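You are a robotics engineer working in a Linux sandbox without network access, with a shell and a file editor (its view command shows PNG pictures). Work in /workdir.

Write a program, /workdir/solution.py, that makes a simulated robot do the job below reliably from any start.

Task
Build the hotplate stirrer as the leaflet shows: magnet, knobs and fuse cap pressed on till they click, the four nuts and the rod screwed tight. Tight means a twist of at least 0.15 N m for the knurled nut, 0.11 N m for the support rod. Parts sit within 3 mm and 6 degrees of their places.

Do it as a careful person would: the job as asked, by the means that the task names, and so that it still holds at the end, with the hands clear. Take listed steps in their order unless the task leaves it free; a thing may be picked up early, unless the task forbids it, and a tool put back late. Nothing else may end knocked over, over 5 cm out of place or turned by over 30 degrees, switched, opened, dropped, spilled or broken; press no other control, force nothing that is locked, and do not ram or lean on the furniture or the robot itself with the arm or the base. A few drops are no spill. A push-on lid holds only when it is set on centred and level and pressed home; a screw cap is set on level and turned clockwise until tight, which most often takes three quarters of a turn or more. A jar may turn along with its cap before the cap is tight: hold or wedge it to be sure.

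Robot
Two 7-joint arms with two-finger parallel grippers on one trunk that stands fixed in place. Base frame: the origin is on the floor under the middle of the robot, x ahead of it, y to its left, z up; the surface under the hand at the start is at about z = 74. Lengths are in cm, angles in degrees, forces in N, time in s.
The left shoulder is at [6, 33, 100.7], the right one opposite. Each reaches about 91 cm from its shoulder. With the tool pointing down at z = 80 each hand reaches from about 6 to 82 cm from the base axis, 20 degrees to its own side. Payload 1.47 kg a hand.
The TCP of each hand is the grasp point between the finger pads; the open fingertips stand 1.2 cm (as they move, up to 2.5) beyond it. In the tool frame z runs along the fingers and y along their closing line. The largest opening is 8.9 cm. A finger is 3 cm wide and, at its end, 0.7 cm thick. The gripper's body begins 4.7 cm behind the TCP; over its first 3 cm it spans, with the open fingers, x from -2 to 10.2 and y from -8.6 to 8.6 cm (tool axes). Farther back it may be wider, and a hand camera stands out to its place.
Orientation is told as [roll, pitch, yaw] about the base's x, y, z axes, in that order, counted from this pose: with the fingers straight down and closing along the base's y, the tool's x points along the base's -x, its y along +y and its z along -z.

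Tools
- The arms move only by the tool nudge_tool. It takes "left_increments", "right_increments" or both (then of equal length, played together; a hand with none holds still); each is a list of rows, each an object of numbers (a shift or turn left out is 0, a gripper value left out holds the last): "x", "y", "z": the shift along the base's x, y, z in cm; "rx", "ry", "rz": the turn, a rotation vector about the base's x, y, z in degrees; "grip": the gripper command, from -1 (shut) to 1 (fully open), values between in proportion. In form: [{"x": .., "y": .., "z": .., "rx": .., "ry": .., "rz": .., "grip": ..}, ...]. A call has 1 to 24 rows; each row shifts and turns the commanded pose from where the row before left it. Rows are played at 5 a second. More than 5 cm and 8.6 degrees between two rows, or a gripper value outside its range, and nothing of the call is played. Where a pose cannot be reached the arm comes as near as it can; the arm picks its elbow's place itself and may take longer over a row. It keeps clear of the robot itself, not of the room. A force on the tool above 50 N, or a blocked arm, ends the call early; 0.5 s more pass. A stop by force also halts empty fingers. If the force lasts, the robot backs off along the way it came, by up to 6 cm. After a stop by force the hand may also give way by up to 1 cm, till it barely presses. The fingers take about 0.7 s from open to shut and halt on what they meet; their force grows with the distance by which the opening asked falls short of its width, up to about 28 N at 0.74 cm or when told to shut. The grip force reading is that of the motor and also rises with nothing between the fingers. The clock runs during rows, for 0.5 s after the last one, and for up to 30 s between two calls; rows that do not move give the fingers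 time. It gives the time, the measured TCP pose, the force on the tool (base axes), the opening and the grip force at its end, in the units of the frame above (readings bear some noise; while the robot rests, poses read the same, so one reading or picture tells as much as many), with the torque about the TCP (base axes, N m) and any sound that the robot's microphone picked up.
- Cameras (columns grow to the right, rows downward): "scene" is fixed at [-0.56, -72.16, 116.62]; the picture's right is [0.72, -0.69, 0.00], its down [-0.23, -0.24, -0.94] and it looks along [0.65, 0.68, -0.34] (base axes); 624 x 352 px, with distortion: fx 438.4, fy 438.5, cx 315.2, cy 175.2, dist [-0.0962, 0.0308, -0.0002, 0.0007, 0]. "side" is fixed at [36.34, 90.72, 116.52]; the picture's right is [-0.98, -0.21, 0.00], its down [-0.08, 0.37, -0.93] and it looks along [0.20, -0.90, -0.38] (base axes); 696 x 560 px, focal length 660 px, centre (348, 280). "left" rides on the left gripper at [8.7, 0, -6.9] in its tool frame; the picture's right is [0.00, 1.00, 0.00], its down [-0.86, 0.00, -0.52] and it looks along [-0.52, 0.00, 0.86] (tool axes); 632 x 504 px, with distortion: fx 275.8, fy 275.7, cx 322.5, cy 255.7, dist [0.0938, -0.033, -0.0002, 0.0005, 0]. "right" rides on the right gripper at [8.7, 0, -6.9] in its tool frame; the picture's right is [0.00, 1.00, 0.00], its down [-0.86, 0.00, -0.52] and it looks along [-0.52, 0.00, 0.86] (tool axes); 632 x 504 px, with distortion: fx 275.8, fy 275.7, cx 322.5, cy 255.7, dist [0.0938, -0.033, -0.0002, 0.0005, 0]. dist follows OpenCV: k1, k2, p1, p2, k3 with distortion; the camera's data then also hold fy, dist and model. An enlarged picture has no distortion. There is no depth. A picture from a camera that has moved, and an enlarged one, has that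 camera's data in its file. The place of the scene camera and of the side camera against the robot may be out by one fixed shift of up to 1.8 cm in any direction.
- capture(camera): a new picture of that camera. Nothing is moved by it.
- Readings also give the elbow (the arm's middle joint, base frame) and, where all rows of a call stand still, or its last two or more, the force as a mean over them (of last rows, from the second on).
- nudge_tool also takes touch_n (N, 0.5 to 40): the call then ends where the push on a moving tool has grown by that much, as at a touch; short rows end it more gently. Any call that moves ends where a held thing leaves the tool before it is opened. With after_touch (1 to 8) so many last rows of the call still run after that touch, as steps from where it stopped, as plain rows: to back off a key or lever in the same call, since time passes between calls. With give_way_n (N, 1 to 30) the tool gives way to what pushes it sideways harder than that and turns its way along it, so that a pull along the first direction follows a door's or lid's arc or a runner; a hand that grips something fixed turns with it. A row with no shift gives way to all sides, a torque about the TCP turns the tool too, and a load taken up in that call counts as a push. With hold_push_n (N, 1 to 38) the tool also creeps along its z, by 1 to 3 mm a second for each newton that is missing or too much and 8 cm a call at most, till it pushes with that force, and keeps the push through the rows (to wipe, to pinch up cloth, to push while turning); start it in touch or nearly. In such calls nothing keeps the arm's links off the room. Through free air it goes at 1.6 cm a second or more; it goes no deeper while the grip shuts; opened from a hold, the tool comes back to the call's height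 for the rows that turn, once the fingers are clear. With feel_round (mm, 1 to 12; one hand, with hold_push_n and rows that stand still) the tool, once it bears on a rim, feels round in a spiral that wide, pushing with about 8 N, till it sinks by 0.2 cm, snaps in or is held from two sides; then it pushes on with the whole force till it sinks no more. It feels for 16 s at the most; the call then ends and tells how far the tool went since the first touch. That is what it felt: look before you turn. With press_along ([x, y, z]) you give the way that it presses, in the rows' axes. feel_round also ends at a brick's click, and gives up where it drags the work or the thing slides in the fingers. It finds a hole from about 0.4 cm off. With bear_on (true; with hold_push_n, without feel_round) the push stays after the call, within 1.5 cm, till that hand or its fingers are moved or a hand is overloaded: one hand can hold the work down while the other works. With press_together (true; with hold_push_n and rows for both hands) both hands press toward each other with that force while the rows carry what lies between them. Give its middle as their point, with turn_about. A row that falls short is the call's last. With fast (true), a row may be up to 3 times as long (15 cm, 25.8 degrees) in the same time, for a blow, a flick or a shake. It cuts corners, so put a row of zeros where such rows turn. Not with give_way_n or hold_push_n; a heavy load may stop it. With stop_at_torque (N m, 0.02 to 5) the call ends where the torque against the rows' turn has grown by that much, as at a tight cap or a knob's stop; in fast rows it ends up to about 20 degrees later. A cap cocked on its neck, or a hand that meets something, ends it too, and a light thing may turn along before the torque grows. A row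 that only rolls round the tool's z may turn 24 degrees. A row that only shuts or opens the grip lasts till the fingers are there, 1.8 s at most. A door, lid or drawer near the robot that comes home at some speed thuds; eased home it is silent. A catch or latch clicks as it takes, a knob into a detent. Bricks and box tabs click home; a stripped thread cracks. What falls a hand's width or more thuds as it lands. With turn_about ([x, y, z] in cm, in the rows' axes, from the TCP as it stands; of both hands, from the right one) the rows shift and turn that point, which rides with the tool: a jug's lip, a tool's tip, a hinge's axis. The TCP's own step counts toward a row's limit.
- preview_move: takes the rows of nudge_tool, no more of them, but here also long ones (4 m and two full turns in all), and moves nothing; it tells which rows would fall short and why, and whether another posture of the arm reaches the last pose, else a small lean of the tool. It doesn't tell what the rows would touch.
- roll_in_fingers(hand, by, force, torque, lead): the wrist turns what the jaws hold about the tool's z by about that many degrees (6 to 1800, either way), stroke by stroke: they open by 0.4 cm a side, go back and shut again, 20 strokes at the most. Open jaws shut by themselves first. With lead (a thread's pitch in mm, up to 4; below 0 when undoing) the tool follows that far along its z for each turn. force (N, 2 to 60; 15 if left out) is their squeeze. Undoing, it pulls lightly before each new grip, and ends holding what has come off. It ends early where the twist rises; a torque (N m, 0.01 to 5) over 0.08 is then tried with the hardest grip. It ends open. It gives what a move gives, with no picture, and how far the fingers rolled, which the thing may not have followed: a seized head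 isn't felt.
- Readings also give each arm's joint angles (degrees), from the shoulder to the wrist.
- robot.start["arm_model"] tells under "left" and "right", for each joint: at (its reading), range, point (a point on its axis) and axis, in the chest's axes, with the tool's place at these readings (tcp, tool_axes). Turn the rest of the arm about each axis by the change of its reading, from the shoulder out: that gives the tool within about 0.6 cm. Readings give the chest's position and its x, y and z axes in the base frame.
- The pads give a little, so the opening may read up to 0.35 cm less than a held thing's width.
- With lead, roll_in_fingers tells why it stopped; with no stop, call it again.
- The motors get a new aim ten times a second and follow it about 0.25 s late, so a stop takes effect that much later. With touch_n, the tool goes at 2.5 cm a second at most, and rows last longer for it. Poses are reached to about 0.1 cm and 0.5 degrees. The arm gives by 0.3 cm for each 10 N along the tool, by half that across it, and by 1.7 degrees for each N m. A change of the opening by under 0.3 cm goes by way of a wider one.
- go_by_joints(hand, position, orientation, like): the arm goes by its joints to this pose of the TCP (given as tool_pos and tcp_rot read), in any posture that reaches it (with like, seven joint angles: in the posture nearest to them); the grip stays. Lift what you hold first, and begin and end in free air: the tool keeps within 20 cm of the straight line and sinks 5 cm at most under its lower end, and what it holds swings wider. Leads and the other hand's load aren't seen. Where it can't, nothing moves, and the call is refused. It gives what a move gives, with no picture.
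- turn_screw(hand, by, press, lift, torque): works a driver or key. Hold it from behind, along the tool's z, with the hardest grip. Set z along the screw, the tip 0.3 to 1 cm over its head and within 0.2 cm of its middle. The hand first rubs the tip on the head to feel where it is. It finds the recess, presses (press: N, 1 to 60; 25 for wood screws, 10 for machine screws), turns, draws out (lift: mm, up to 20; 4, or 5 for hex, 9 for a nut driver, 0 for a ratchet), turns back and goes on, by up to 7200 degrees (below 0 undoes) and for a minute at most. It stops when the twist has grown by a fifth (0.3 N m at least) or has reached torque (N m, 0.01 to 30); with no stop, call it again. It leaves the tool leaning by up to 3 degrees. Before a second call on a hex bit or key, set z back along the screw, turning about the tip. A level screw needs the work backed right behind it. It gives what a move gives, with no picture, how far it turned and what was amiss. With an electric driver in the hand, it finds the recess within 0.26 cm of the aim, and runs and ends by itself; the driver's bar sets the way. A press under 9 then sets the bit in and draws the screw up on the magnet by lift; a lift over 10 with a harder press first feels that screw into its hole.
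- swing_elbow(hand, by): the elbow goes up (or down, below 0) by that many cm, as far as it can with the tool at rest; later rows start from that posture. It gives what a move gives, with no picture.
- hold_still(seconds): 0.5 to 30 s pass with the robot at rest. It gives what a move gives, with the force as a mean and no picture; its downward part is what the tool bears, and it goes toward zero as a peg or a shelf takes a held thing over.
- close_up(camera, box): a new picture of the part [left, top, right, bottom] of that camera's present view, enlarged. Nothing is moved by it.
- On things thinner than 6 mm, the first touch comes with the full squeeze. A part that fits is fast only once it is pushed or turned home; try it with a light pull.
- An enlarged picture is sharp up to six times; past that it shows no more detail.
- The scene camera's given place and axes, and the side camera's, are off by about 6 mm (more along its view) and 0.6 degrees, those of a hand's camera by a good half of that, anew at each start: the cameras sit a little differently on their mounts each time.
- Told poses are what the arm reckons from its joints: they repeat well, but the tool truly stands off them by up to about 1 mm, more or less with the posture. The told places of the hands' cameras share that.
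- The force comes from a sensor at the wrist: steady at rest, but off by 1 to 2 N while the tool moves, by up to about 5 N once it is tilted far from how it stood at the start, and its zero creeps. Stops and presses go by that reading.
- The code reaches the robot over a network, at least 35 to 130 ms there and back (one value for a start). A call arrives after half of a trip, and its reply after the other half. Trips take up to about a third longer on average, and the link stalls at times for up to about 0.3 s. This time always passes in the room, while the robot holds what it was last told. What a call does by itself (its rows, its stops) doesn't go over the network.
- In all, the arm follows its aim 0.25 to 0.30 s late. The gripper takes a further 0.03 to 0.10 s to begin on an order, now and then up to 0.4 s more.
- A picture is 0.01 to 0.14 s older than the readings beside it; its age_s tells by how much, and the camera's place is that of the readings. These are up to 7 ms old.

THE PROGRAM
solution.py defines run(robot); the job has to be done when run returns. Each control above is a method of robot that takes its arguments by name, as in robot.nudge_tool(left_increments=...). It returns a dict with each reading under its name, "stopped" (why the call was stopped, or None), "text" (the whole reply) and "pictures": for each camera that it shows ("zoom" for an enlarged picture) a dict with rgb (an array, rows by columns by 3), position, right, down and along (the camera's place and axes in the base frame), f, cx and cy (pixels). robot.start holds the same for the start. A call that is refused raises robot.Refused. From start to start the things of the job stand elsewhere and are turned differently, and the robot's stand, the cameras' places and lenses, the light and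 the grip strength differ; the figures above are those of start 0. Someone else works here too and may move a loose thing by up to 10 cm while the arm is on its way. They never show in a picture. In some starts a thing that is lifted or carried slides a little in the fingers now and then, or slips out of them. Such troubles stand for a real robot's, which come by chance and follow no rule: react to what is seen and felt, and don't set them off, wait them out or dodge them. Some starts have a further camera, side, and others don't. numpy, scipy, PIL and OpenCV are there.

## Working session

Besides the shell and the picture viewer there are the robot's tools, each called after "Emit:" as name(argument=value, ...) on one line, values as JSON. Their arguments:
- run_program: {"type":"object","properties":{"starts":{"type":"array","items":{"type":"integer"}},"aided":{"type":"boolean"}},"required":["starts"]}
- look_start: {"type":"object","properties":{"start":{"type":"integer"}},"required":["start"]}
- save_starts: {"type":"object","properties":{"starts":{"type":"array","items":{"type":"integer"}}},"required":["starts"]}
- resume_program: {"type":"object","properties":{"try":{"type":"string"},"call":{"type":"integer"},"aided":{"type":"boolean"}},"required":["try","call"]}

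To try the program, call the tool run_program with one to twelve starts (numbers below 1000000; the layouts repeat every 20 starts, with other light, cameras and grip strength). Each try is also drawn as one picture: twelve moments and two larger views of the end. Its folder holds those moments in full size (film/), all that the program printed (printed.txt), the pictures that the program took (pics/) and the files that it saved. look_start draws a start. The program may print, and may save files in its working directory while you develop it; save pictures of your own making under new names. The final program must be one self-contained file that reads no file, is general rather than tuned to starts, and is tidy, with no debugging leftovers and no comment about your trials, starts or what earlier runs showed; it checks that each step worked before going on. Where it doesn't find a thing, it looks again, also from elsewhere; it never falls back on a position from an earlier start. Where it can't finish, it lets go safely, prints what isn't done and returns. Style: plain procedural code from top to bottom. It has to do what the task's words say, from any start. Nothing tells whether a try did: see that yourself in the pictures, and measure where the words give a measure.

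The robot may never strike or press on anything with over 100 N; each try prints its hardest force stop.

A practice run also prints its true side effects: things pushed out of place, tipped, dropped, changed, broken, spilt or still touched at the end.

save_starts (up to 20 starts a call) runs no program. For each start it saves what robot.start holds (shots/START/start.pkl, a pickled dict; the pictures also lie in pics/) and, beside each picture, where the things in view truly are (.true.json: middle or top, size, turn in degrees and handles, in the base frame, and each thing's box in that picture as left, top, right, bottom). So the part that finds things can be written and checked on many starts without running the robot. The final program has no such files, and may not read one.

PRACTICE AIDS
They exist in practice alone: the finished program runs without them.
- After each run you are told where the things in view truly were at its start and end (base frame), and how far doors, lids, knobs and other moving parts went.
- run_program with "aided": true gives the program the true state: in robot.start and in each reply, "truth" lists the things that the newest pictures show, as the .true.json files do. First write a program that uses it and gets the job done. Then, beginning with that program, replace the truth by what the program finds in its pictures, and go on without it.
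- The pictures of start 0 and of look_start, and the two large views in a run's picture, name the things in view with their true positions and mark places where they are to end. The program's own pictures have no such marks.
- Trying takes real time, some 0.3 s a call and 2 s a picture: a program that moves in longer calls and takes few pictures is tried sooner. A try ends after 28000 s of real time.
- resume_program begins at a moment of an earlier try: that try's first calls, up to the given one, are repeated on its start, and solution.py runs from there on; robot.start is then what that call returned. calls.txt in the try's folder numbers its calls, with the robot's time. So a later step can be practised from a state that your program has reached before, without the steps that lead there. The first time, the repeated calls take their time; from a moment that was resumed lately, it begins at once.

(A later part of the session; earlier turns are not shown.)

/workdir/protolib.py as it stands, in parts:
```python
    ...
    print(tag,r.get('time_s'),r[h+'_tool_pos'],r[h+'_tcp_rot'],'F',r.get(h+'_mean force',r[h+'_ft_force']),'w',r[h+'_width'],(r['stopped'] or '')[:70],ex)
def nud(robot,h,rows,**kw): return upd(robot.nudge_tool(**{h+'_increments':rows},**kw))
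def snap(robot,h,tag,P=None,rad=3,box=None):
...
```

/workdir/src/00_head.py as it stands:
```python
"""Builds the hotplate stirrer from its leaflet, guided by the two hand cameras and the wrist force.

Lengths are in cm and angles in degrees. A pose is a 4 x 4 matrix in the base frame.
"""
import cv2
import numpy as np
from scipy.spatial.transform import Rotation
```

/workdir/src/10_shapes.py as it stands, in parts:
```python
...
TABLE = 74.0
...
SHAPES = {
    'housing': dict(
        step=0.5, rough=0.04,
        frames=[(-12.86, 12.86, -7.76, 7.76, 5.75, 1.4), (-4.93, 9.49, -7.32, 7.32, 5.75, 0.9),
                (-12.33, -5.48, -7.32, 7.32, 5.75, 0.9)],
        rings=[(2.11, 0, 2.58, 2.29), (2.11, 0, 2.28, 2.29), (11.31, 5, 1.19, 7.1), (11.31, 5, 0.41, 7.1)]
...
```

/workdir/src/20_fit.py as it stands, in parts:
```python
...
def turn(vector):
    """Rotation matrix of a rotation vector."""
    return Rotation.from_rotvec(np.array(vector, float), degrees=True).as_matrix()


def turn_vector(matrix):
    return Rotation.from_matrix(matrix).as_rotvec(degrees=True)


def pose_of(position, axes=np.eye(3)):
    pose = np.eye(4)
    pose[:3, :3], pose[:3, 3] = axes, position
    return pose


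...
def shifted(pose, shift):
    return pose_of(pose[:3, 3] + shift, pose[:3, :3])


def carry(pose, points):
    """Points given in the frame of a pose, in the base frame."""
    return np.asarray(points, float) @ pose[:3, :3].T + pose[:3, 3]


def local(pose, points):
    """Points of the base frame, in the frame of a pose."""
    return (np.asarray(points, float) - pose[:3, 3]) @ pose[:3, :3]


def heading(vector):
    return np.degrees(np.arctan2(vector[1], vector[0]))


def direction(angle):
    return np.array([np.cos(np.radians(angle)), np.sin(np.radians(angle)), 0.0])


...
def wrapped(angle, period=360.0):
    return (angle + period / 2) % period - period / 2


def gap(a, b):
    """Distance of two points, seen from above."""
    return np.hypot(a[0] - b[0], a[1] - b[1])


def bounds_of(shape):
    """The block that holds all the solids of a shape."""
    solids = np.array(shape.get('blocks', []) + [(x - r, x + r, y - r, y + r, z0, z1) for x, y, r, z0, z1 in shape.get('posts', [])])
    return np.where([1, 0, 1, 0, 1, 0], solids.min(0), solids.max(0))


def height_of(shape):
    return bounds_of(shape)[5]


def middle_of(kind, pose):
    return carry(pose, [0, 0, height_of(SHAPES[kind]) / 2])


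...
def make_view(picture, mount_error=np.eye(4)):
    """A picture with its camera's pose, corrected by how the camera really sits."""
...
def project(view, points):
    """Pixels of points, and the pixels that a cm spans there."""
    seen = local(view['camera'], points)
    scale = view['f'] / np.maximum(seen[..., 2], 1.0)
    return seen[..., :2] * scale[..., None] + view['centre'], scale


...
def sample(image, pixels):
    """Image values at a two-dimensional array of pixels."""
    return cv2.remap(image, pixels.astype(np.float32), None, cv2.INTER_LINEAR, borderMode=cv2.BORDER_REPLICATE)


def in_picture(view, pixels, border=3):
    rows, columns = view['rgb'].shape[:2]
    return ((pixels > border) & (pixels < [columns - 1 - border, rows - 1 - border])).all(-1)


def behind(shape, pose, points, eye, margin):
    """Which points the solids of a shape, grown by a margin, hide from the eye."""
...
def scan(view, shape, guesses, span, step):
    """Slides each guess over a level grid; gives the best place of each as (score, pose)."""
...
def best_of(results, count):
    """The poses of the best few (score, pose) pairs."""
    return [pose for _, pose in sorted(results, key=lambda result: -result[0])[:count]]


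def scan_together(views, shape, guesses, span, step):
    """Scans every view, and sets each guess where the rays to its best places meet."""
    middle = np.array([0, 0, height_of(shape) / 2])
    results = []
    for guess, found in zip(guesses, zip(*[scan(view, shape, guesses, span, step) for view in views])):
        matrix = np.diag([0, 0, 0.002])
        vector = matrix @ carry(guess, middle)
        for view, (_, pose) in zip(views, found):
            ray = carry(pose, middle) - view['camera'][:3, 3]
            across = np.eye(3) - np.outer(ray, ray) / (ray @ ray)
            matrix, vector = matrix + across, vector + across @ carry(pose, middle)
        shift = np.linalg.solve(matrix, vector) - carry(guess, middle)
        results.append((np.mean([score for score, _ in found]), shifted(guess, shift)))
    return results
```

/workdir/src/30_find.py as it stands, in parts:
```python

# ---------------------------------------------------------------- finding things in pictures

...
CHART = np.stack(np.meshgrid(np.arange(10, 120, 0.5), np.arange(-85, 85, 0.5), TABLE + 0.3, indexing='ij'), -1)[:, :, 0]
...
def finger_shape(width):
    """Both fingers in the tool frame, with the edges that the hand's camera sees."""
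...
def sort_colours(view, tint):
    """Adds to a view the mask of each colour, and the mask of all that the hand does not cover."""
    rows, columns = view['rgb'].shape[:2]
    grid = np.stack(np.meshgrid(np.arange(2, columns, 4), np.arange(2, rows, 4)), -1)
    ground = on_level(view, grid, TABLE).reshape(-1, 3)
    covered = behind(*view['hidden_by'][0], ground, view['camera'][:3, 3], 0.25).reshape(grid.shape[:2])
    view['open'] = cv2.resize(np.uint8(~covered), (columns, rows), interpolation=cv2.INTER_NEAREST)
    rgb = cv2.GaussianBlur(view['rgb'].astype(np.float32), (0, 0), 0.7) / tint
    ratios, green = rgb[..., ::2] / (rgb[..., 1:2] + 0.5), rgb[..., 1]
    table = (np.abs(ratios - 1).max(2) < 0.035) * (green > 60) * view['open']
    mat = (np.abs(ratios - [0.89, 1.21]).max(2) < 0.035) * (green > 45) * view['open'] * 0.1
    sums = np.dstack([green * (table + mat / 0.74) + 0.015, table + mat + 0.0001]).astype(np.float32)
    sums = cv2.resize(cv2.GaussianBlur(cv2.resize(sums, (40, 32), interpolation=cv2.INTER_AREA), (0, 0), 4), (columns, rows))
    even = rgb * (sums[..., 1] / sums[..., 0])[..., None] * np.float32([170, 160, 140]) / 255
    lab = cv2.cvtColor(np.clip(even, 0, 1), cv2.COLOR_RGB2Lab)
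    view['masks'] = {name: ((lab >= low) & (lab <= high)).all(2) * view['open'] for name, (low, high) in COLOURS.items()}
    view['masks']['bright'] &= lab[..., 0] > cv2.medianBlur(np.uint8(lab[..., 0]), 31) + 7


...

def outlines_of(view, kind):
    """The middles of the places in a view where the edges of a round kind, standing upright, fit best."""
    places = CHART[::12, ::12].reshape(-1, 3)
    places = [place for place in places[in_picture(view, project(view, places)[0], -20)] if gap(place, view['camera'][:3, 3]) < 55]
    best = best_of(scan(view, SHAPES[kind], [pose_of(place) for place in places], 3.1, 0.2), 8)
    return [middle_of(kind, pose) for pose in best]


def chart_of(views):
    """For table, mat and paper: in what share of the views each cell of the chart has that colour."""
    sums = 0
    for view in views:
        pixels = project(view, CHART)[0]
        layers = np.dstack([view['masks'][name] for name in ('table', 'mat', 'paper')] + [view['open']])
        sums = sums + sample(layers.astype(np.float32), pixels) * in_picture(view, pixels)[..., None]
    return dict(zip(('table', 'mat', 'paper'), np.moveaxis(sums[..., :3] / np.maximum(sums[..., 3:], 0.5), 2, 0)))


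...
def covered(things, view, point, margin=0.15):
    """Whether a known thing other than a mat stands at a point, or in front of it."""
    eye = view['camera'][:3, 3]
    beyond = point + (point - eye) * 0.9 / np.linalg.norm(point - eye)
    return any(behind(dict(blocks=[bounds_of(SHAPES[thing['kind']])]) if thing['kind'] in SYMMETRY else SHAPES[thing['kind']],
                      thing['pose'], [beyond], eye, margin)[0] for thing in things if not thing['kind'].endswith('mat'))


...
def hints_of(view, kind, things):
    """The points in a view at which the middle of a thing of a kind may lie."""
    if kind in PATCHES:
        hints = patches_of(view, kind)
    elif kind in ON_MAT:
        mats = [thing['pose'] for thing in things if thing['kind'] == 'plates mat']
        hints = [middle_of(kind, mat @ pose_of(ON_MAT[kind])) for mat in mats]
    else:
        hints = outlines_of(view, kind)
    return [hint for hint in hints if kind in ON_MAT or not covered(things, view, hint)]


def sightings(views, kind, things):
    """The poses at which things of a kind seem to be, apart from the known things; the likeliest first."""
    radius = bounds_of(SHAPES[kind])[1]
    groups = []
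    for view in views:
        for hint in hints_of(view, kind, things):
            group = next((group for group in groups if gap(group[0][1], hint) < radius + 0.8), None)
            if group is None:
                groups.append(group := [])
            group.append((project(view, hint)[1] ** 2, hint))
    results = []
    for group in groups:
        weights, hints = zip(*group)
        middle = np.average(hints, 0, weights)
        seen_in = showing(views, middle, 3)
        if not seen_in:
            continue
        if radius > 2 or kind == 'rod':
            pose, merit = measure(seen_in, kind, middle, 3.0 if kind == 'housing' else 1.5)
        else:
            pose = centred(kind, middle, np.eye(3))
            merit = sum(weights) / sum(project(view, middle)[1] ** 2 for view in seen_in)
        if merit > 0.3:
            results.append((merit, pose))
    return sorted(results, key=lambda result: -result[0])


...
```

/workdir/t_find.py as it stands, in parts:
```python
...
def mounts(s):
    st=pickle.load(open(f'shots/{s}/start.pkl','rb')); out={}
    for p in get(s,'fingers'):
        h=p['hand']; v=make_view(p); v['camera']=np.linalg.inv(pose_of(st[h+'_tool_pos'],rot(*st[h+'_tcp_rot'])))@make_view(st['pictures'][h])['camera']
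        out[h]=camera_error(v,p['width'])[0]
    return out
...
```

```bash
cd /workdir; python - <<'E'
s=open('src/30_find.py').read()
s=s.replace("""    view['masks']['bright'] &=""","""    view['warmth'] = lab[..., 2]
    view['masks']['bright'] &=""")
i=s.index("def outlines_of"); j=s.index("def chart_of")
s=s[:i]+'''def motors_in(view):
    """The middle of each place in a view that has the motor's outline, with brass in the centre."""
    places = CHART[::12, ::12].reshape(-1, 3)
    places = places[in_picture(view, project(view, places)[0], -20) & (gap(places.T, view['camera'][:3, 3]) < 55)]
    spots = [[0, 0, 3.1]] + [1.4 * direction(way) + [0, 0, 3.0] for way in range(0, 360, 45)]
    found = []
    for pose in best_of(scan(view, SHAPES['motor'], [pose_of(place) for place in places], 3.1, 0.2), 10):
        warmth = sample(cv2.blur(view['warmth'], (3, 3)), project(view, carry(pose, spots))[0][None])[0]
        if warmth[0] > np.median(warmth[1:]) + 3 and np.median(warmth[1:]) < 4:
            found.append(middle_of('motor', pose))
    return found


'''+s[j:]
s=s.replace("hints = outlines_of(view, kind)","hints = motors_in(view)")
s=s.replace("""        if merit > 0.3:
            results""","""        if merit > 0.3 and pose[2, 3] > TABLE - 1.2:
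            results""")
s=s.replace("merit = sum(weights) / sum(project(view, middle)[1] ** 2 for view in seen_in)","merit = min(1.0, sum(weights) / sum(project(view, middle)[1] ** 2 for view in seen_in)) + 0.01 * len(hints)")
open('src/30_find.py','w').write(s)
E
cat > src/40_room.py <<'E'


# ---------------------------------------------------------------- reach and room

SIDE = {'left': 1, 'right': -1}
DOWN = np.diag([-1.0, 1.0, -1.0])
ARM_LENGTH, WRIST_OFFSET, HAND_LENGTH = 64.9, 7.6, 24.7
# The gripper's body, the box on its back and its camera, in the tool frame.
HAND_BLOCKS = [(-2, 2.2, -4.6, 4.6, -7.7, -4.7), (-3, 3, -4.6, 4.6, -14, -7.7), (-5, -3, -2.5, 2.5, -11.5, -7.3),
               (3, 6, -2, 2, -10.5, -7.5), (6, 10.2, -2.3, 2.3, -10, -5.9)]


def wrist_of(job, hand, tool):
    """The middle of the wrist, which stands off the tool's axis toward the shoulder."""
    shoulder = local(tool, job['shoulder'][hand])
    return carry(tool, WRIST_OFFSET * direction(heading(shoulder)) - [0, 0, HAND_LENGTH])


def spare_reach(job, hand, tool):
    """By how much the arm could stretch further; below 0 where it is too short, or too folded."""
    stretch = np.linalg.norm(wrist_of(job, hand, tool) - job['shoulder'][hand])
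    return min(ARM_LENGTH - stretch, stretch - 18)


def winding(job, hand, tool):
    """How far the last joint is turned, from 0 with the camera toward the shoulder to its stop near 340."""
    return (SIDE[hand] * heading(local(tool, job['shoulder'][hand])) + 15) % 360 - 15


def pointing_down(job, hand, position, wound, lean=0.0):
    """A tool pose with a given winding, leaning away from the shoulder."""
    away = heading(position - job['shoulder'][hand])
    return pose_of(position, turn(-lean * direction(away + 90)) @ turn([0, 0, away + SIDE[hand] * wound]) @ DOWN)


def surface(shape, step, margin):
    """Points on the solids of a shape, each with the margin that it needs as a fourth number."""
    ticks = lambda a, b: np.linspace(a, b, 2 + int((b - a) / step))
    points = []
    for x0, x1, y0, y1, z0, z1 in shape.get('blocks', ()):
        grid = np.stack(np.meshgrid(ticks(x0, x1), ticks(y0, y1), ticks(z0, z1)), -1).reshape(-1, 3)
        points += list(grid[((grid == [x0, y0, z0]) | (grid == [x1, y1, z1])).any(1)])
    for x, y, radius, z0, z1 in shape.get('posts', ()):
        points += [radius * direction(way) + [x, y, z] for way in range(0, 360, 30) for z in ticks(z0, z1)]
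    return np.column_stack([points, np.full(len(points), margin)])


def hand_points(width):
    """Points all over a hand at an opening, in the tool frame."""
    blocks = finger_shape(width)['blocks']
    wrist = [[0, 0, -z, 5.2] for z in range(15, 28, 2)]
    return np.vstack([surface(dict(blocks=blocks[0::4] + blocks[1::4]), 0.45, 0.07),
                      surface(dict(blocks=blocks[2::4] + blocks[3::4]), 0.9, 0.3),
                      surface(dict(blocks=HAND_BLOCKS), 1.3, 0.7), wrist])


def distance_to(shape, points):
    """How far points, given in the frame of a shape, lie outside its solids."""
    overs = [np.maximum(np.array(block[0::2]) - points, points - block[1::2]) for block in shape.get('blocks', ())]
    overs += [np.column_stack([gap(points.T, (x, y)) - radius, np.maximum(z0 - points[:, 2], points[:, 2] - z1)])
              for x, y, radius, z0, z1 in shape.get('posts', ())]
    return np.min([np.linalg.norm(np.maximum(over, 0), axis=1) + np.minimum(over.max(1), 0) for over in overs], 0)


def room_at(things, points, margins):
    """How much room each point has to the table and the things, beyond its margin; 2 cm at the most."""
    room = np.minimum(points[:, 2] - TABLE - margins, 2.0)
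    for thing in things:
        shape, inner = SHAPES[thing['kind']], local(thing['pose'], points)
        bounds = BOUNDS[thing['kind']]
        near = np.maximum(bounds[0::2] - inner, inner - bounds[1::2]).max(1) < margins + 2
        if near.any():
            room[near] = np.minimum(room[near], distance_to(shape, inner[near]) - margins[near])
    return room


def arm_room(job, hand, tool, points, things):
    """The room of points given in the tool frame, and of the forearm."""
    wrist = wrist_of(job, hand, tool)
    along = job['shoulder'][hand] + [0, 0, 10] - wrist
    forearm = wrist + np.outer(np.arange(0, 30, 3), along / np.linalg.norm(along))
    return room_at(things, np.vstack([carry(tool, points[:, :3]), forearm]), np.r_[points[:, 3], np.full(len(forearm), 5.5)])


def ground_at(job, places):
    """The height of the table or of the mats, with all that is fixed on them, under each place."""
    heights = np.full(len(places), TABLE)
    for thing in things_of(job, 'plates mat', 'parts mat', 'tray'):
        shape, (x, y, _) = SHAPES[thing['kind']], local(thing['pose'], places).T
        for x0, x1, y0, y1, _, top in shape['blocks'] + [(a - r, a + r, b - r, b + r, 0, z) for a, b, r, _, z in shape.get('posts', ())]:
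            heights = np.maximum(heights, (TABLE + top) * ((x > x0) & (x < x1) & (y > y0) & (y < y1)))
    return heights


def things_of(job, *kinds):
    return [thing for thing in job['things'] if thing['kind'] in kinds]


def all_but(job, subject):
    return [thing for thing in job['things'] if thing is not subject]
E
cat > src/50_move.py <<'E'


# ---------------------------------------------------------------- moving and looking

def note(job, reply):
    """Keeps the readings of a reply, and whether the last click heard was one that holds."""
    job['read'].update({name: value for name, value in reply.items() if name.startswith(('left_', 'right_'))})
    for sound in re.findall(r'snap|pop', ' '.join(line for line in reply['text'].split('\n') if line.startswith('heard'))):
        job['clicked'] = sound == 'snap'
    return reply


def tool_of(job, hand):
    axes = Rotation.from_euler('xyz', job['read'][hand + '_tcp_rot'], degrees=True).as_matrix() @ DOWN
    return pose_of(job['read'][hand + '_tool_pos'], axes)


def width_of(job, hand):
    return float(np.clip(job['read'][hand + '_width'], 0, 8.88))


def grip_row(width):
    return {'grip': float(np.clip(width / 4.44 - 1, -1, 1))}


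def play(job, hand, rows, **options):
    """Plays any number of rows. Tells whether they were stopped, and raises where a carried thing is lost."""
    held = job['held'] if job['held'] and job['held']['hand'] == hand else None
    for first in range(0, len(rows), 24):
        reply = note(job, job['robot'].nudge_tool(**{hand + '_increments': rows[first:first + 24]}, **options))
        if held:
            held['thing']['pose'] = tool_of(job, hand) @ held['pose']
            if width_of(job, hand) < held['width'] - 0.3 or re.search(r'left the|leaves the|slipped', reply['stopped'] or ''):
                job['held'] = None
                raise RuntimeError(f"the {held['thing']['kind']} has left the fingers")
        if reply['stopped']:
            return True
    return False


def rows_along(poses):
    steps = [np.r_[b[:3, 3] - a[:3, 3], turn_vector(b[:3, :3] @ a[:3, :3].T)] for a, b in zip(poses, poses[1:])]
    return [dict(zip(('x', 'y', 'z', 'rx', 'ry', 'rz'), map(float, step))) for step in steps]


def between(start, goal, step, angle=8.0, roll=None):
    """The poses on the straight way to a goal. The tool rolls about its z by the amount nearest to the given one."""
    swing = np.cross(start[:3, 2], goal[:3, 2])
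    swing = swing / (np.linalg.norm(swing) + 1e-9) * np.degrees(np.arccos(np.clip(start[:3, 2] @ goal[:3, 2], -1, 1)))
    least = heading((turn(swing) @ start[:3, :3]).T @ goal[:3, 0])
    roll = least if roll is None else roll + wrapped(least - roll)
    shift = goal[:3, 3] - start[:3, 3]
    count = int(max(1, np.ceil(np.linalg.norm(shift) / step), np.ceil(np.hypot(roll, np.linalg.norm(swing)) / angle)))
    return [pose_of(start[:3, 3] + share * shift, turn(share * swing) @ start[:3, :3] @ turn([0, 0, share * roll]))
            for share in np.arange(1, count + 1) / count]


def move_to(job, hand, goal, step=2.0, angle=6.0, **options):
    start = tool_of(job, hand)
    return play(job, hand, rows_along([start] + between(start, goal, step, angle)), **options)


def shift_by(job, hand, shift, step=2.0, **options):
    count = int(np.clip(np.ceil(np.linalg.norm(shift) / step), 1, 24))
    return play(job, hand, [dict(zip('xyz', map(float, np.array(shift) / count)))] * count, **options)


def settle(job, hand, point, goal):
    """Brings a point of the tool frame to its goal as nearly as the arm can."""
    for _ in range(3):
        error = goal - carry(tool_of(job, hand), point)
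        if np.linalg.norm(error) < 0.05:
            break
        shift_by(job, hand, error)


def within_reach(job, hand, tool):
    """A pose, drawn in toward the shoulder as far as the arm's length asks."""
    for _ in range(3):
        inward = (job['shoulder'][hand] - wrist_of(job, hand, tool)) * [1, 1, 0]
        lack = np.linalg.norm(job['shoulder'][hand] - wrist_of(job, hand, tool)) - ARM_LENGTH + 0.8
        tool = shifted(tool, max(lack, 0) * inward / np.linalg.norm(inward))
    return tool


def travel(job, hand, goal, width=None, unwind=True):
    """Goes to a pose through free air: straight, or else up, across and down at the lowest height that is clear."""
    start = tool_of(job, hand)
    held = job['held'] if job['held'] and job['held']['hand'] == hand else None
    points = np.vstack([hand_points(opening) for opening in {width_of(job, hand), width or width_of(job, hand)}])
    if held:
        load = surface(SHAPES[held['thing']['kind']], 1.0, 0.2)
        points = np.vstack([points, np.column_stack([carry(held['pose'], load[:, :3]), load[:, 3]])])
    things = all_but(job, held and held['thing'])
    roll = SIDE[hand] * (winding(job, hand, start) - winding(job, hand, goal)) if unwind else None
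    for height in [0] + list(np.arange(max(start[2, 3], goal[2, 3]), 116, 2.5)):
        up, over = [shifted(end, [0, 0, max(0, height - end[2, 3])]) for end in (start, goal)]
        across = [within_reach(job, hand, pose) for pose in between(up, over, 3.0, 7.5, roll)]
        if all(arm_room(job, hand, pose, points, things).min() > 1.0 for pose in across[:None if height else -1]):
            break
    rise = [within_reach(job, hand, pose) for pose in between(start, up, 3.0)] * 1 if up[2, 3] > start[2, 3] else []
    fall = [within_reach(job, hand, pose) for pose in between(over, goal, 2.5)] if over[2, 3] > goal[2, 3] else []
    poses = [start] + rise + rise[-1:] + across + (across[-1:] + fall if fall else [])
    rows = rows_along(poses + [goal, goal])
    if width is not None:
        rows[min(len(rise), len(rows) - 1)].update(grip_row(width))
    stopped = play(job, hand, rows)
    if not stopped and off_by(tool_of(job, hand), goal) > 0.5:
        stopped = move_to(job, hand, goal)
    if stopped or off_by(tool_of(job, hand), goal) > 0.5:
        job['cramped'] = hand
        raise RuntimeError(f'the {hand} arm did not get to {goal[:3, 3].round()}')


def off_by(pose, goal):
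    """How far a pose is off its goal; a degree counts as 2 mm."""
    return np.linalg.norm(pose[:3, 3] - goal[:3, 3]) + 0.2 * np.linalg.norm(turn_vector(pose[:3, :3] @ goal[:3, :3].T))


def change_posture(job, hand, goal, like):
    orientation = Rotation.from_matrix(goal[:3, :3] @ DOWN).as_euler('xyz', degrees=True)
    note(job, job['robot'].go_by_joints(hand=hand, position=goal[:3, 3].tolist(), orientation=orientation.tolist(), like=like))


def rest_pose(job, hand, wound=100):
    return pointing_down(job, hand, job['shoulder'][hand] + [28, 10 * SIDE[hand], 6], wound)


def park(job, hand):
    if gap(tool_of(job, hand)[:3, 3], rest_pose(job, hand)[:3, 3]) > 3:
        travel(job, hand, rest_pose(job, hand, np.clip(winding(job, hand, tool_of(job, hand)), 60, 280)))


def take_turn(job, hand):
    """Gets the other hand out of this one's way."""
    for other in SIDE:
        if other != hand and not (job['held'] and job['held']['hand'] == other):
            park(job, other)


def look(job, hand, middle=None, radius=None, subject=None):
    """A view from a hand's camera: all of it, or enlarged round a point. It knows what may hide the subject."""
    lens = job['lens'][hand]
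    size = np.array(lens['rgb'].shape[1::-1], float)
    centre, half = size / 2, size / 2
    if middle is not None:
        seen = local(tool_of(job, hand) @ job['camera'][hand] @ job['camera error'][hand], middle)
        flat = seen[:2] / max(seen[2], 1.0)
        half = half * np.clip(2 * lens['f'] * radius / max(seen[2], 1.0) / size[1], 1 / 6, 1)
        centre = np.clip(lens['f'] * flat * (1 + lens['dist'][0] * min(flat @ flat, 1)) + [lens['cx'], lens['cy']], half, size - half)
    box = np.clip(np.r_[centre - half, centre + half].round(), 0, np.r_[size, size])
    picture = note(job, job['robot'].close_up(camera=hand, box=[int(edge) for edge in box]))['pictures']['zoom']
    view = make_view(picture, job['camera error'][hand])
    view['tool'] = make_view(picture)['camera'] @ np.linalg.inv(job['camera'][hand])
    own = dict(blocks=finger_shape(width_of(job, hand))['blocks'] + HAND_BLOCKS[:2])
    near = [thing for thing in all_but(job, subject) if middle is None or gap(thing['pose'][:3, 3], middle) < radius + 16]
    view['hidden_by'] = [(own, view['tool'])] + [(SHAPES[thing['kind']], thing['pose']) for thing in near
                                                 if not thing['kind'].endswith('mat')]
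    return view


def viewpoints(job, hand, thing, distance):
    """Two free tool poses from which the hand's camera sees a thing well, and from different sides."""
    middle = middle_of(thing['kind'], thing['pose'])
    bounds = BOUNDS[thing['kind']]
    marks = carry(thing['pose'], [[0.7 * x, 0.7 * y, 0.3 + 0.6 * z] for x in bounds[:2] for y in bounds[2:4] for z in bounds[4:]])
    others = [other for other in all_but(job, thing) if gap(other['pose'][:3, 3], middle) < 22 and other['pose'][2, 3] < middle[2] + 9]
    options = []
    for lean, back, wound in product((0, 25, 50), (0, 7, 14), range(20 + 10 * (job['setbacks'] % 3), 325, 30)):
        tool = pointing_down(job, hand, middle, wound, lean) @ pose_of([0, 0, -distance - back])
        if spare_reach(job, hand, tool) > 2:
            eye = (tool @ job['camera'][hand])[:3, 3]
            hidden = np.any([behind(SHAPES[other['kind']], other['pose'], marks, eye, 0.1) for other in others] or [[False]], 0)
            options.append((lean / 30 + back / 7 + 4 * hidden.mean(), wound, eye, tool))
    points, chosen = hand_points(width_of(job, hand)), []
    last_wound, last_eye = winding(job, hand, tool_of(job, hand)), np.zeros(3)
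    for _ in range(2):
        for _, wound, eye, tool in sorted(options, key=lambda option: option[0] + abs(option[1] - last_wound) / 200):
            if np.linalg.norm(eye - last_eye) > 7 and arm_room(job, hand, tool, points, job['things']).min() > 1.2:
                chosen.append(tool)
                last_wound, last_eye = wound, eye
                break
    return chosen
E
python - <<'E'
import re
s=open('/workdir/src/00_head.py').read()
s=s.replace("import cv2\n","import re\nfrom itertools import product\n\nimport cv2\n"); open('/workdir/src/00_head.py','w').write(s)
s=open('/workdir/src/20_fit.py').read()
i=s.index('def bounds_of'); j=s.index('def middle_of')
b=s[i:j]; s=s[:i]+s[j:]
s=s.replace("height_of(SHAPES[kind]) / 2","BOUNDS[kind][5] / 2").replace("height_of(shape) / 2","bounds_of(shape)[5] / 2")
open('/workdir/src/20_fit.py','w').write(s)
t=open('/workdir/src/10_shapes.py').read()
t+="\n\n"+b[:b.index('def height_of')]+"BOUNDS = {kind: bounds_of(shape) for kind, shape in SHAPES.items()}\n\n"
open('/workdir/src/10_shapes.py','w').write(t)
s=open('/workdir/src/30_find.py').read()
s=s.replace("bounds_of(SHAPES[thing['kind']])","BOUNDS[thing['kind']]").replace("bounds_of(SHAPES[kind])","BOUNDS[kind]")
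open('/workdir/src/30_find.py','w').write(s)
E
grep -h "heard" runs/01*/printed.txt | cut -c1-400 | sed 's/.*\] w/w/' | sort | uniq -c | sort -rn | head -12; grep -h "^touch\|^feel\|^push" runs/013_start*/printed.txt runs/011*/printed.txt | cut -c1-330 | head -24
```

```text
      1 w 4.81 stopped in row 10 (right hand): the force on the tool changed by as mu ['heard: snap']
      1 w 2.83 stopped in row 3 (right hand): it sank and bears again, or is held fro ['the right tool went since the first touch: [0.05, 0.06, -0.07]', 'heard: snap', 'stops so far: 3, the hardest at 73 N']
      1 w 2.0 stopped in row 3 (left hand): it sank and bears again, or is held from ['the left tool went since the first touch: [-0.14, -0.08, -0.58]', 'heard: snap']
      1 w 2.0 stopped in row 12 (right hand): the force on the tool changed by as mu ['heard: snap']
      1 w 2.0  ['heard: pop']
touch 29.1 [64.27, -3.0, 86.73] [0.1, 0.2, -30.1] F [-0.4, -0.4, 0.1] w 0.64 stopped in row 8 (left hand): the force on the tool changed by as much []
feel 33.9 [64.19, -3.08, 84.62] [0.1, -0.1, -30.0] F [-0.95, -0.11, 1.86] w 0.64 stopped in row 3 (left hand): it sank and bears again, or is held from ['the left tool went since the first touch: [-0.08, -0.06, -2.07]']
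touch 55.8 [64.36, -3.05, 85.17] [0.3, 0.1, -30.1] F [-0.1, -0.5, 0.3] w 2.05 stopped in row 7 (left hand): the force on the tool changed by as much []
feel 58.7 [64.23, -3.16, 84.54] [0.1, -0.7, -29.5] F [-2.77, 0.25, 7.18] w 2.0 stopped in row 3 (left hand): it sank and bears again, or is held from ['the left tool went since the first touch: [-0.14, -0.08, -0.58]', 'heard: snap']
touch 80.8 [43.91, 1.97, 81.98] [0.1, 0.0, -89.7] F [-0.4, -0.2, -0.6] w 1.79 stopped in row 3 (right hand): the force on the tool changed by as muc []
feel 83.7 [43.81, 1.97, 81.12] [-0.2, -0.3, -90.2] F [-1.43, -1.01, 4.56] w 1.79 stopped in row 3 (right hand): it sank and bears again, or is held fro ['the right tool went since the first touch: [-0.12, -0.02, -0.68]']
touch 105.5 [43.9, 2.0, 82.99] [0.2, -0.1, -90.0] F [-0.3, -0.1, -0.8] w 2.39 stopped in row 18 (right hand): the force on the tool changed by as mu []
push 107.1 [43.95, 2.0, 82.73] [-0.1, -0.2, -90.2] F [-3.01, -1.59, 6.38] w 2.39  []
touch 127.0 [43.25, 6.69, 83.81] [-0.3, 0.0, -90.0] F [-0.2, 0.1, 0.0] w 0.0 stopped in row 10 (right hand): the force on the tool changed by as mu ['stops so far: 3, the hardest at 73 N']
push 128.6 [43.27, 6.71, 83.77] [-0.4, 0.1, -90.1] F [-6.06, -4.49, 14.33] w 0.0  ['stops so far: 3, the hardest at 73 N']
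touch 149.0 [43.22, -2.72, 84.09] [-0.1, 0.2, -90.0] F [-0.2, 0.0, -0.1] w 2.83 stopped in row 8 (right hand): the force on the tool changed by as muc ['stops so far: 3, the hardest at 73 N']
feel 151.3 [43.25, -2.68, 83.07] [0.0, 0.0, -89.8] F [-1.44, -1.17, 5.33] w 2.83 stopped in row 3 (right hand): it sank and bears again, or is held fro ['the right tool went since the first touch: [0.05, 0.06, -0.07]', 'heard: snap', 'stops so far: 3, the hardest at 73 N']
touch 31.9 [64.38, 6.7, 100.53] [-0.1, -0.3, -19.7] F [0.4, -0.7, -1.8] w 1.0 stopped in row 15 (left hand): the force on the tool changed by as muc []
push 33.4 [64.37, 6.7, 100.53] [0.0, -0.2, -19.7] F [1.24, -1.93, 2.32] w 1.0  []
touch 34.7 [55.8, 8.12, 82.52] [-0.5, -0.1, -0.2] F [0.1, -0.2, 0.0] w 0.16 stopped in row 24 (left hand): the force on the tool changed by as muc []
push 36.3 [55.84, 8.08, 82.51] [-0.5, -0.4, -0.2] F [-0.12, 0.21, 2.88] w 0.16  []
touch 57.9 [50.85, 6.63, 86.18] [-0.4, -0.1, -0.1] F [0.8, 0.6, 0.0] w 1.51 stopped in row 9 (right hand): the force on the tool changed by as muc []
push 59.5 [50.89, 6.6, 85.61] [-0.4, -0.1, -0.1] F [0.38, 1.48, 0.69] w 1.51  []
touch 81.0 [60.92, -3.39, 86.66] [-0.1, 0.3, 0.0] F [0.0, 0.1, 0.3] w 1.57 stopped in row 7 (right hand): the force on the tool changed by as muc []
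push 82.6 [60.93, -3.37, 86.66] [-0.1, 0.3, 0.0] F [-1.15, -0.91, 3.75] w 1.57  []
touch 106.9 [50.76, -3.41, 83.4] [-0.2, -0.3, -0.4] F [0.4, -0.1, 1.0] w 1.57 stopped in row 24 (right hand): the force on the tool changed by as mu []
push 108.5 [50.78, -3.39, 83.4] [-0.2, -0.3, -0.4] F [-0.31, -0.97, 3.77] w 1.57  []
touch 134.4 [60.87, 6.55, 83.57] [0.1, -0.1, 0.1] F [0.0, -0.3, 2.3] w 1.57  []
push 136.1 [60.88, 6.56, 83.57] [0.1, -0.1, 0.1] F [-0.44, -0.51, 3.84] w 1.57  []
```

```bash
cd /workdir; ls; ls src; wc -l src/*; cat src/00_head.py src/10_shapes.py
```

```text
bundle.py
devlib.py
ds.py
kin.py
mont.py
mounts.pkl
pics
protolib.py
runs
shots
solution.py
src
start0
t_col.py
t_col2.py
t_find.py
t_find2.py
t_fing0.py
t_fing1.py
t_furn.py
t_map.py
t_o1.py
t_o2.py
t_o3.py
t_obj.py
tmp
tri.py
truth.py
00_head.py
10_shapes.py
20_fit.py
30_find.py
40_room.py
50_move.py
   11 src/00_head.py
   90 src/10_shapes.py
  267 src/20_fit.py
  242 src/30_find.py
  100 src/40_room.py
  183 src/50_move.py
  893 total
"""Builds the hotplate stirrer from its leaflet, guided by the two hand cameras and the wrist force.

Lengths are in cm and angles in degrees. A pose is a 4 x 4 matrix in the base frame.
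"""
import re
from itertools import product

import cv2
import numpy as np
from scipy.spatial.transform import Rotation


# ---------------------------------------------------------------- shapes
# A shape stands on its origin, with z up. Its edges are rings (x, y, radius, z), frames (x0, x1, y0, y1, z, corner),
# lines (two ends) and the sides of its posts. Its solids are posts (x, y, radius, z0, z1) and blocks (x0 ... z1).
# step is the spacing of the points along its edges, rough how far the real edges may stray from them.
# The x of the housing, the board and the panel points to the stirrer's rear.

TABLE = 74.0
MAT = 0.6
HOLES = [(5.0, 5.0), (5.0, -5.0), (-5.0, 5.0), (-5.0, -5.0)]
STUDS = [(2.11 + x, y) for x, y in HOLES]
SHAPES = {
    'housing': dict(
        step=0.5, rough=0.04,
        frames=[(-12.86, 12.86, -7.76, 7.76, 5.75, 1.4), (-4.93, 9.49, -7.32, 7.32, 5.75, 0.9),
                (-12.33, -5.48, -7.32, 7.32, 5.75, 0.9)],
        rings=[(2.11, 0, 2.58, 2.29), (2.11, 0, 2.28, 2.29), (11.31, 5, 1.19, 7.1), (11.31, 5, 0.41, 7.1)]
        + [(x, y, 0.24, 9.32) for x, y in STUDS],
        posts=[(x, y, 0.3, 5.8, 9.3) for x, y in STUDS] + [(x, y, 0.88, 1.5, 5.8) for x, y in STUDS]
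        + [(11.31, 5, 1.19, 5.8, 7.1), (11.31, -5, 1.07, 5.8, 7.3), (11.31, -5, 0.6, 7.3, 8.0)],
        blocks=[(-12.4, 12.4, 7.32, 7.76, 0, 5.72), (-12.4, 12.4, -7.76, -7.32, 0, 5.72),
                (-12.86, -12.33, -7.3, 7.3, 0, 5.72), (9.49, 12.86, -7.3, 7.3, 0, 5.72),
                (-5.48, -4.93, -7.3, 7.3, 0, 5.72), (-12.4, 12.4, -7.3, 7.3, 0, 1.4)]),
    'spacer': dict(
        step=0.12, rough=0.025, posts=[(0, 0, 0.8, 0, 2.0)],
        rings=[(0, 0, 0.8, 0.08), (0, 0, 0.78, 1.96), (0, 0, 0.35, 0.07), (0, 0, 0.35, 1.93)]),
    'nut': dict(
        step=0.12, rough=0.05, posts=[(0, 0, 1.08, 0, 1.0)],
        rings=[(0, 0, 1.03, 0.04), (0, 0, 1.03, 0.96), (0, 0, 0.33, 0.02), (0, 0, 0.33, 0.98)]),
    'red knob': dict(step=0.12, rough=0.07, posts=[(0, 0, 1.47, 0, 1.78)], rings=[(0, 0, 1.43, 0), (0, 0, 1.46, 1.75)]),
    'cap': dict(step=0.1, rough=0.06, posts=[(0, 0, 1.03, 0, 2.0)], rings=[(0, 0, 1.0, 0), (0, 0, 1.02, 1.97)]),
    'magnet': dict(
        step=0.2, rough=0.03, posts=[(0, 0, 2.39, 0, 1.0)],
        rings=[(0, 0, 2.39, 0), (0, 0, 2.39, 1.0), (0, 0, 1.08, 1.0), (0, 0, 0.42, 1.0)]),
    'motor': dict(
        step=0.2, rough=0.03, posts=[(0, 0, 2.19, 0, 2.85), (0, 0, 0.25, 3.1, 4.1)],
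        rings=[(0, 0, 2.19, z) for z in (0.2, 0.79, 2.18, 2.82)] + [(0, 0, 1.99, 3.03), (0, 0, 0.61, 3.11)]),
    'fuse': dict(step=0.06, rough=0.02, posts=[(0, 0, 0.31, 1.2, 3.15)], rings=[(0, 0, 0.24, 3.2), (0, 0, 0.31, 2.54)]),
    'rod': dict(
        step=0.3, rough=0.03, posts=[(0, 0, 0.5, 2.2, 21.1), (0, 0, 1.06, 1.4, 2.2)],
        rings=[(0, 0, 0.41, 21.2), (0, 0, 1.06, 2.2)]),
    'board': dict(
        step=0.3, rough=0.035,
        frames=[(-2.8, 2.8, -6.5, 6.5, 0.16, 0.4), (-0.885, 0.885, -1.78, 1.78, 1.98, 0.1), (1.55, 2.4, 2.2, 3.4, 1.0, 0.05)]
        + [(-1.29, 0.09, y - 0.69, y + 0.69, 1.15, 0.1) for y in (-4.62, 4.62)],
        rings=[(1.8, -5.57, 0.25, 0.16), (1.8, 5.57, 0.25, 0.16)],
        posts=[(-0.6, -4.62, 0.29, 1.15, 3.77), (-0.6, 4.62, 0.29, 1.15, 3.77)],
        blocks=[(-2.8, 2.8, -6.5, 6.5, 0, 0.16), (-0.885, 0.885, -1.78, 1.78, 0.1, 1.98), (1.55, 2.4, 2.2, 3.4, 0.1, 1.0),
                (-1.29, 0.09, -5.31, -3.93, 0.1, 1.15), (-1.29, 0.09, 3.93, 5.31, 0.1, 1.15)]),
    'panel': dict(
        step=0.3, rough=0.035, frames=[(-3.8, 3.8, -7.59, 7.59, 0.33, 0.9), (-1.4, 1.13, -2.09, 2.09, 1.25, 0.2)],
        rings=[(-0.68, y, radius, 0.33) for y in (-4.6, 4.6) for radius in (1.76, 2.24)],
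        blocks=[(-3.8, 3.8, -7.59, 7.59, 0, 0.33), (-1.3, 1.1, -2.09, 2.09, 0.3, 1.25)]),
    'shield': dict(
        step=0.4, rough=0.04, frames=[(-6.6, 6.6, -6.6, 6.6, 0.94, 0.3), (-6.6, 6.6, -6.6, 6.6, 0, 0.3)],
        rings=[(x, y, 0.36, 0.13) for x, y in HOLES],
        blocks=[(-6.6, 6.6, -6.6, 6.6, 0, 0.13), (-6.6, -6.45, -6.6, 6.6, 0, 0.94), (6.45, 6.6, -6.6, 6.6, 0, 0.94),
                (-6.6, 6.6, -6.6, -6.45, 0, 0.94), (-6.6, 6.6, 6.45, 6.6, 0, 0.94)]),
    'heater': dict(
        step=0.4, rough=0.04, frames=[(-6.3, 6.3, -6.3, 6.3, 0.34, 0.7)],
        rings=[(x, y, 0.366, 0.34) for x, y in HOLES] + [(0, 0, 0.99, 1.5), (0, 0, 4.19, 0.87), (0, 0, 2.56, 0.93)],
        posts=[(0, 0, 0.99, 0.34, 1.5)], blocks=[(-6.3, 6.3, -6.3, 6.3, 0, 0.34)]),
    'top': dict(
        step=0.4, rough=0.05, frames=[(-6.79, 6.79, -6.79, 6.79, 2.3, 1.0), (-6.8, 6.8, -6.8, 6.8, 0, 1.0)],
        blocks=[(-6.8, 6.8, -6.8, 6.8, 0, 2.3)]),
    'parts mat': dict(
        step=0.7, rough=0.08,
        frames=[(-16.5, 16.5, -16.5, 16.5, MAT, 1.2), (0.7, 3.7, -12.1, -3.1, 1.4, 0.1), (9.6, 13.6, -11.1, -4.1, 1.4, 0.1)],
        posts=[(-4.9, y, 0.25, MAT, 1.3) for y in (11.9, 5.9, -0.1, -6.1)],
        blocks=[(-16.5, 16.5, -16.5, 16.5, 0, MAT), (0.7, 3.7, -12.1, -3.1, 0, 1.4), (9.6, 13.6, -11.1, -4.1, 0, 1.4)]),
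    'plates mat': dict(
        step=0.7, rough=0.08, frames=[(-16.5, 16.5, -16.5, 16.5, MAT, 1.2)],
        posts=[(-4, -4.5, 0.77, MAT, 1.76), (-5.8, -12.5, 1.28, MAT, 1.9)],
        blocks=[(-16.5, 16.5, -16.5, 16.5, 0, MAT), (-12, -5, 5, 12, 0, 2.2), (5, 12, 5, 12, 0, 2.2), (5, 12, -12, -5, 0, 4.1)]),
    'tray': dict(step=0.7, rough=0.1, frames=[(-21.3, 21.3, -7, 7, MAT, 1.2)], blocks=[(-21.3, 21.3, -7, 7, 0, 2.2)]),
    'leaflet': dict(
        step=0.7, rough=0.1, lines=[(0, -21, 0.3, 0, 21, 0.3), (0, -21, 0.3, 15.4, -21, 28), (0, 21, 0.3, 15.4, 21, 28)],
        blocks=[(1.3 * i, 19, -21, 21, 0, 2.4 * (i + 1)) for i in range(13)]),
}
SHAPES['blue knob'] = SHAPES['red knob']


def bounds_of(shape):
    """The block that holds all the solids of a shape."""
    solids = np.array(shape.get('blocks', []) + [(x - r, x + r, y - r, y + r, z0, z1) for x, y, r, z0, z1 in shape.get('posts', [])])
    return np.where([1, 0, 1, 0, 1, 0], solids.min(0), solids.max(0))


BOUNDS = {kind: bounds_of(shape) for kind, shape in SHAPES.items()}
```

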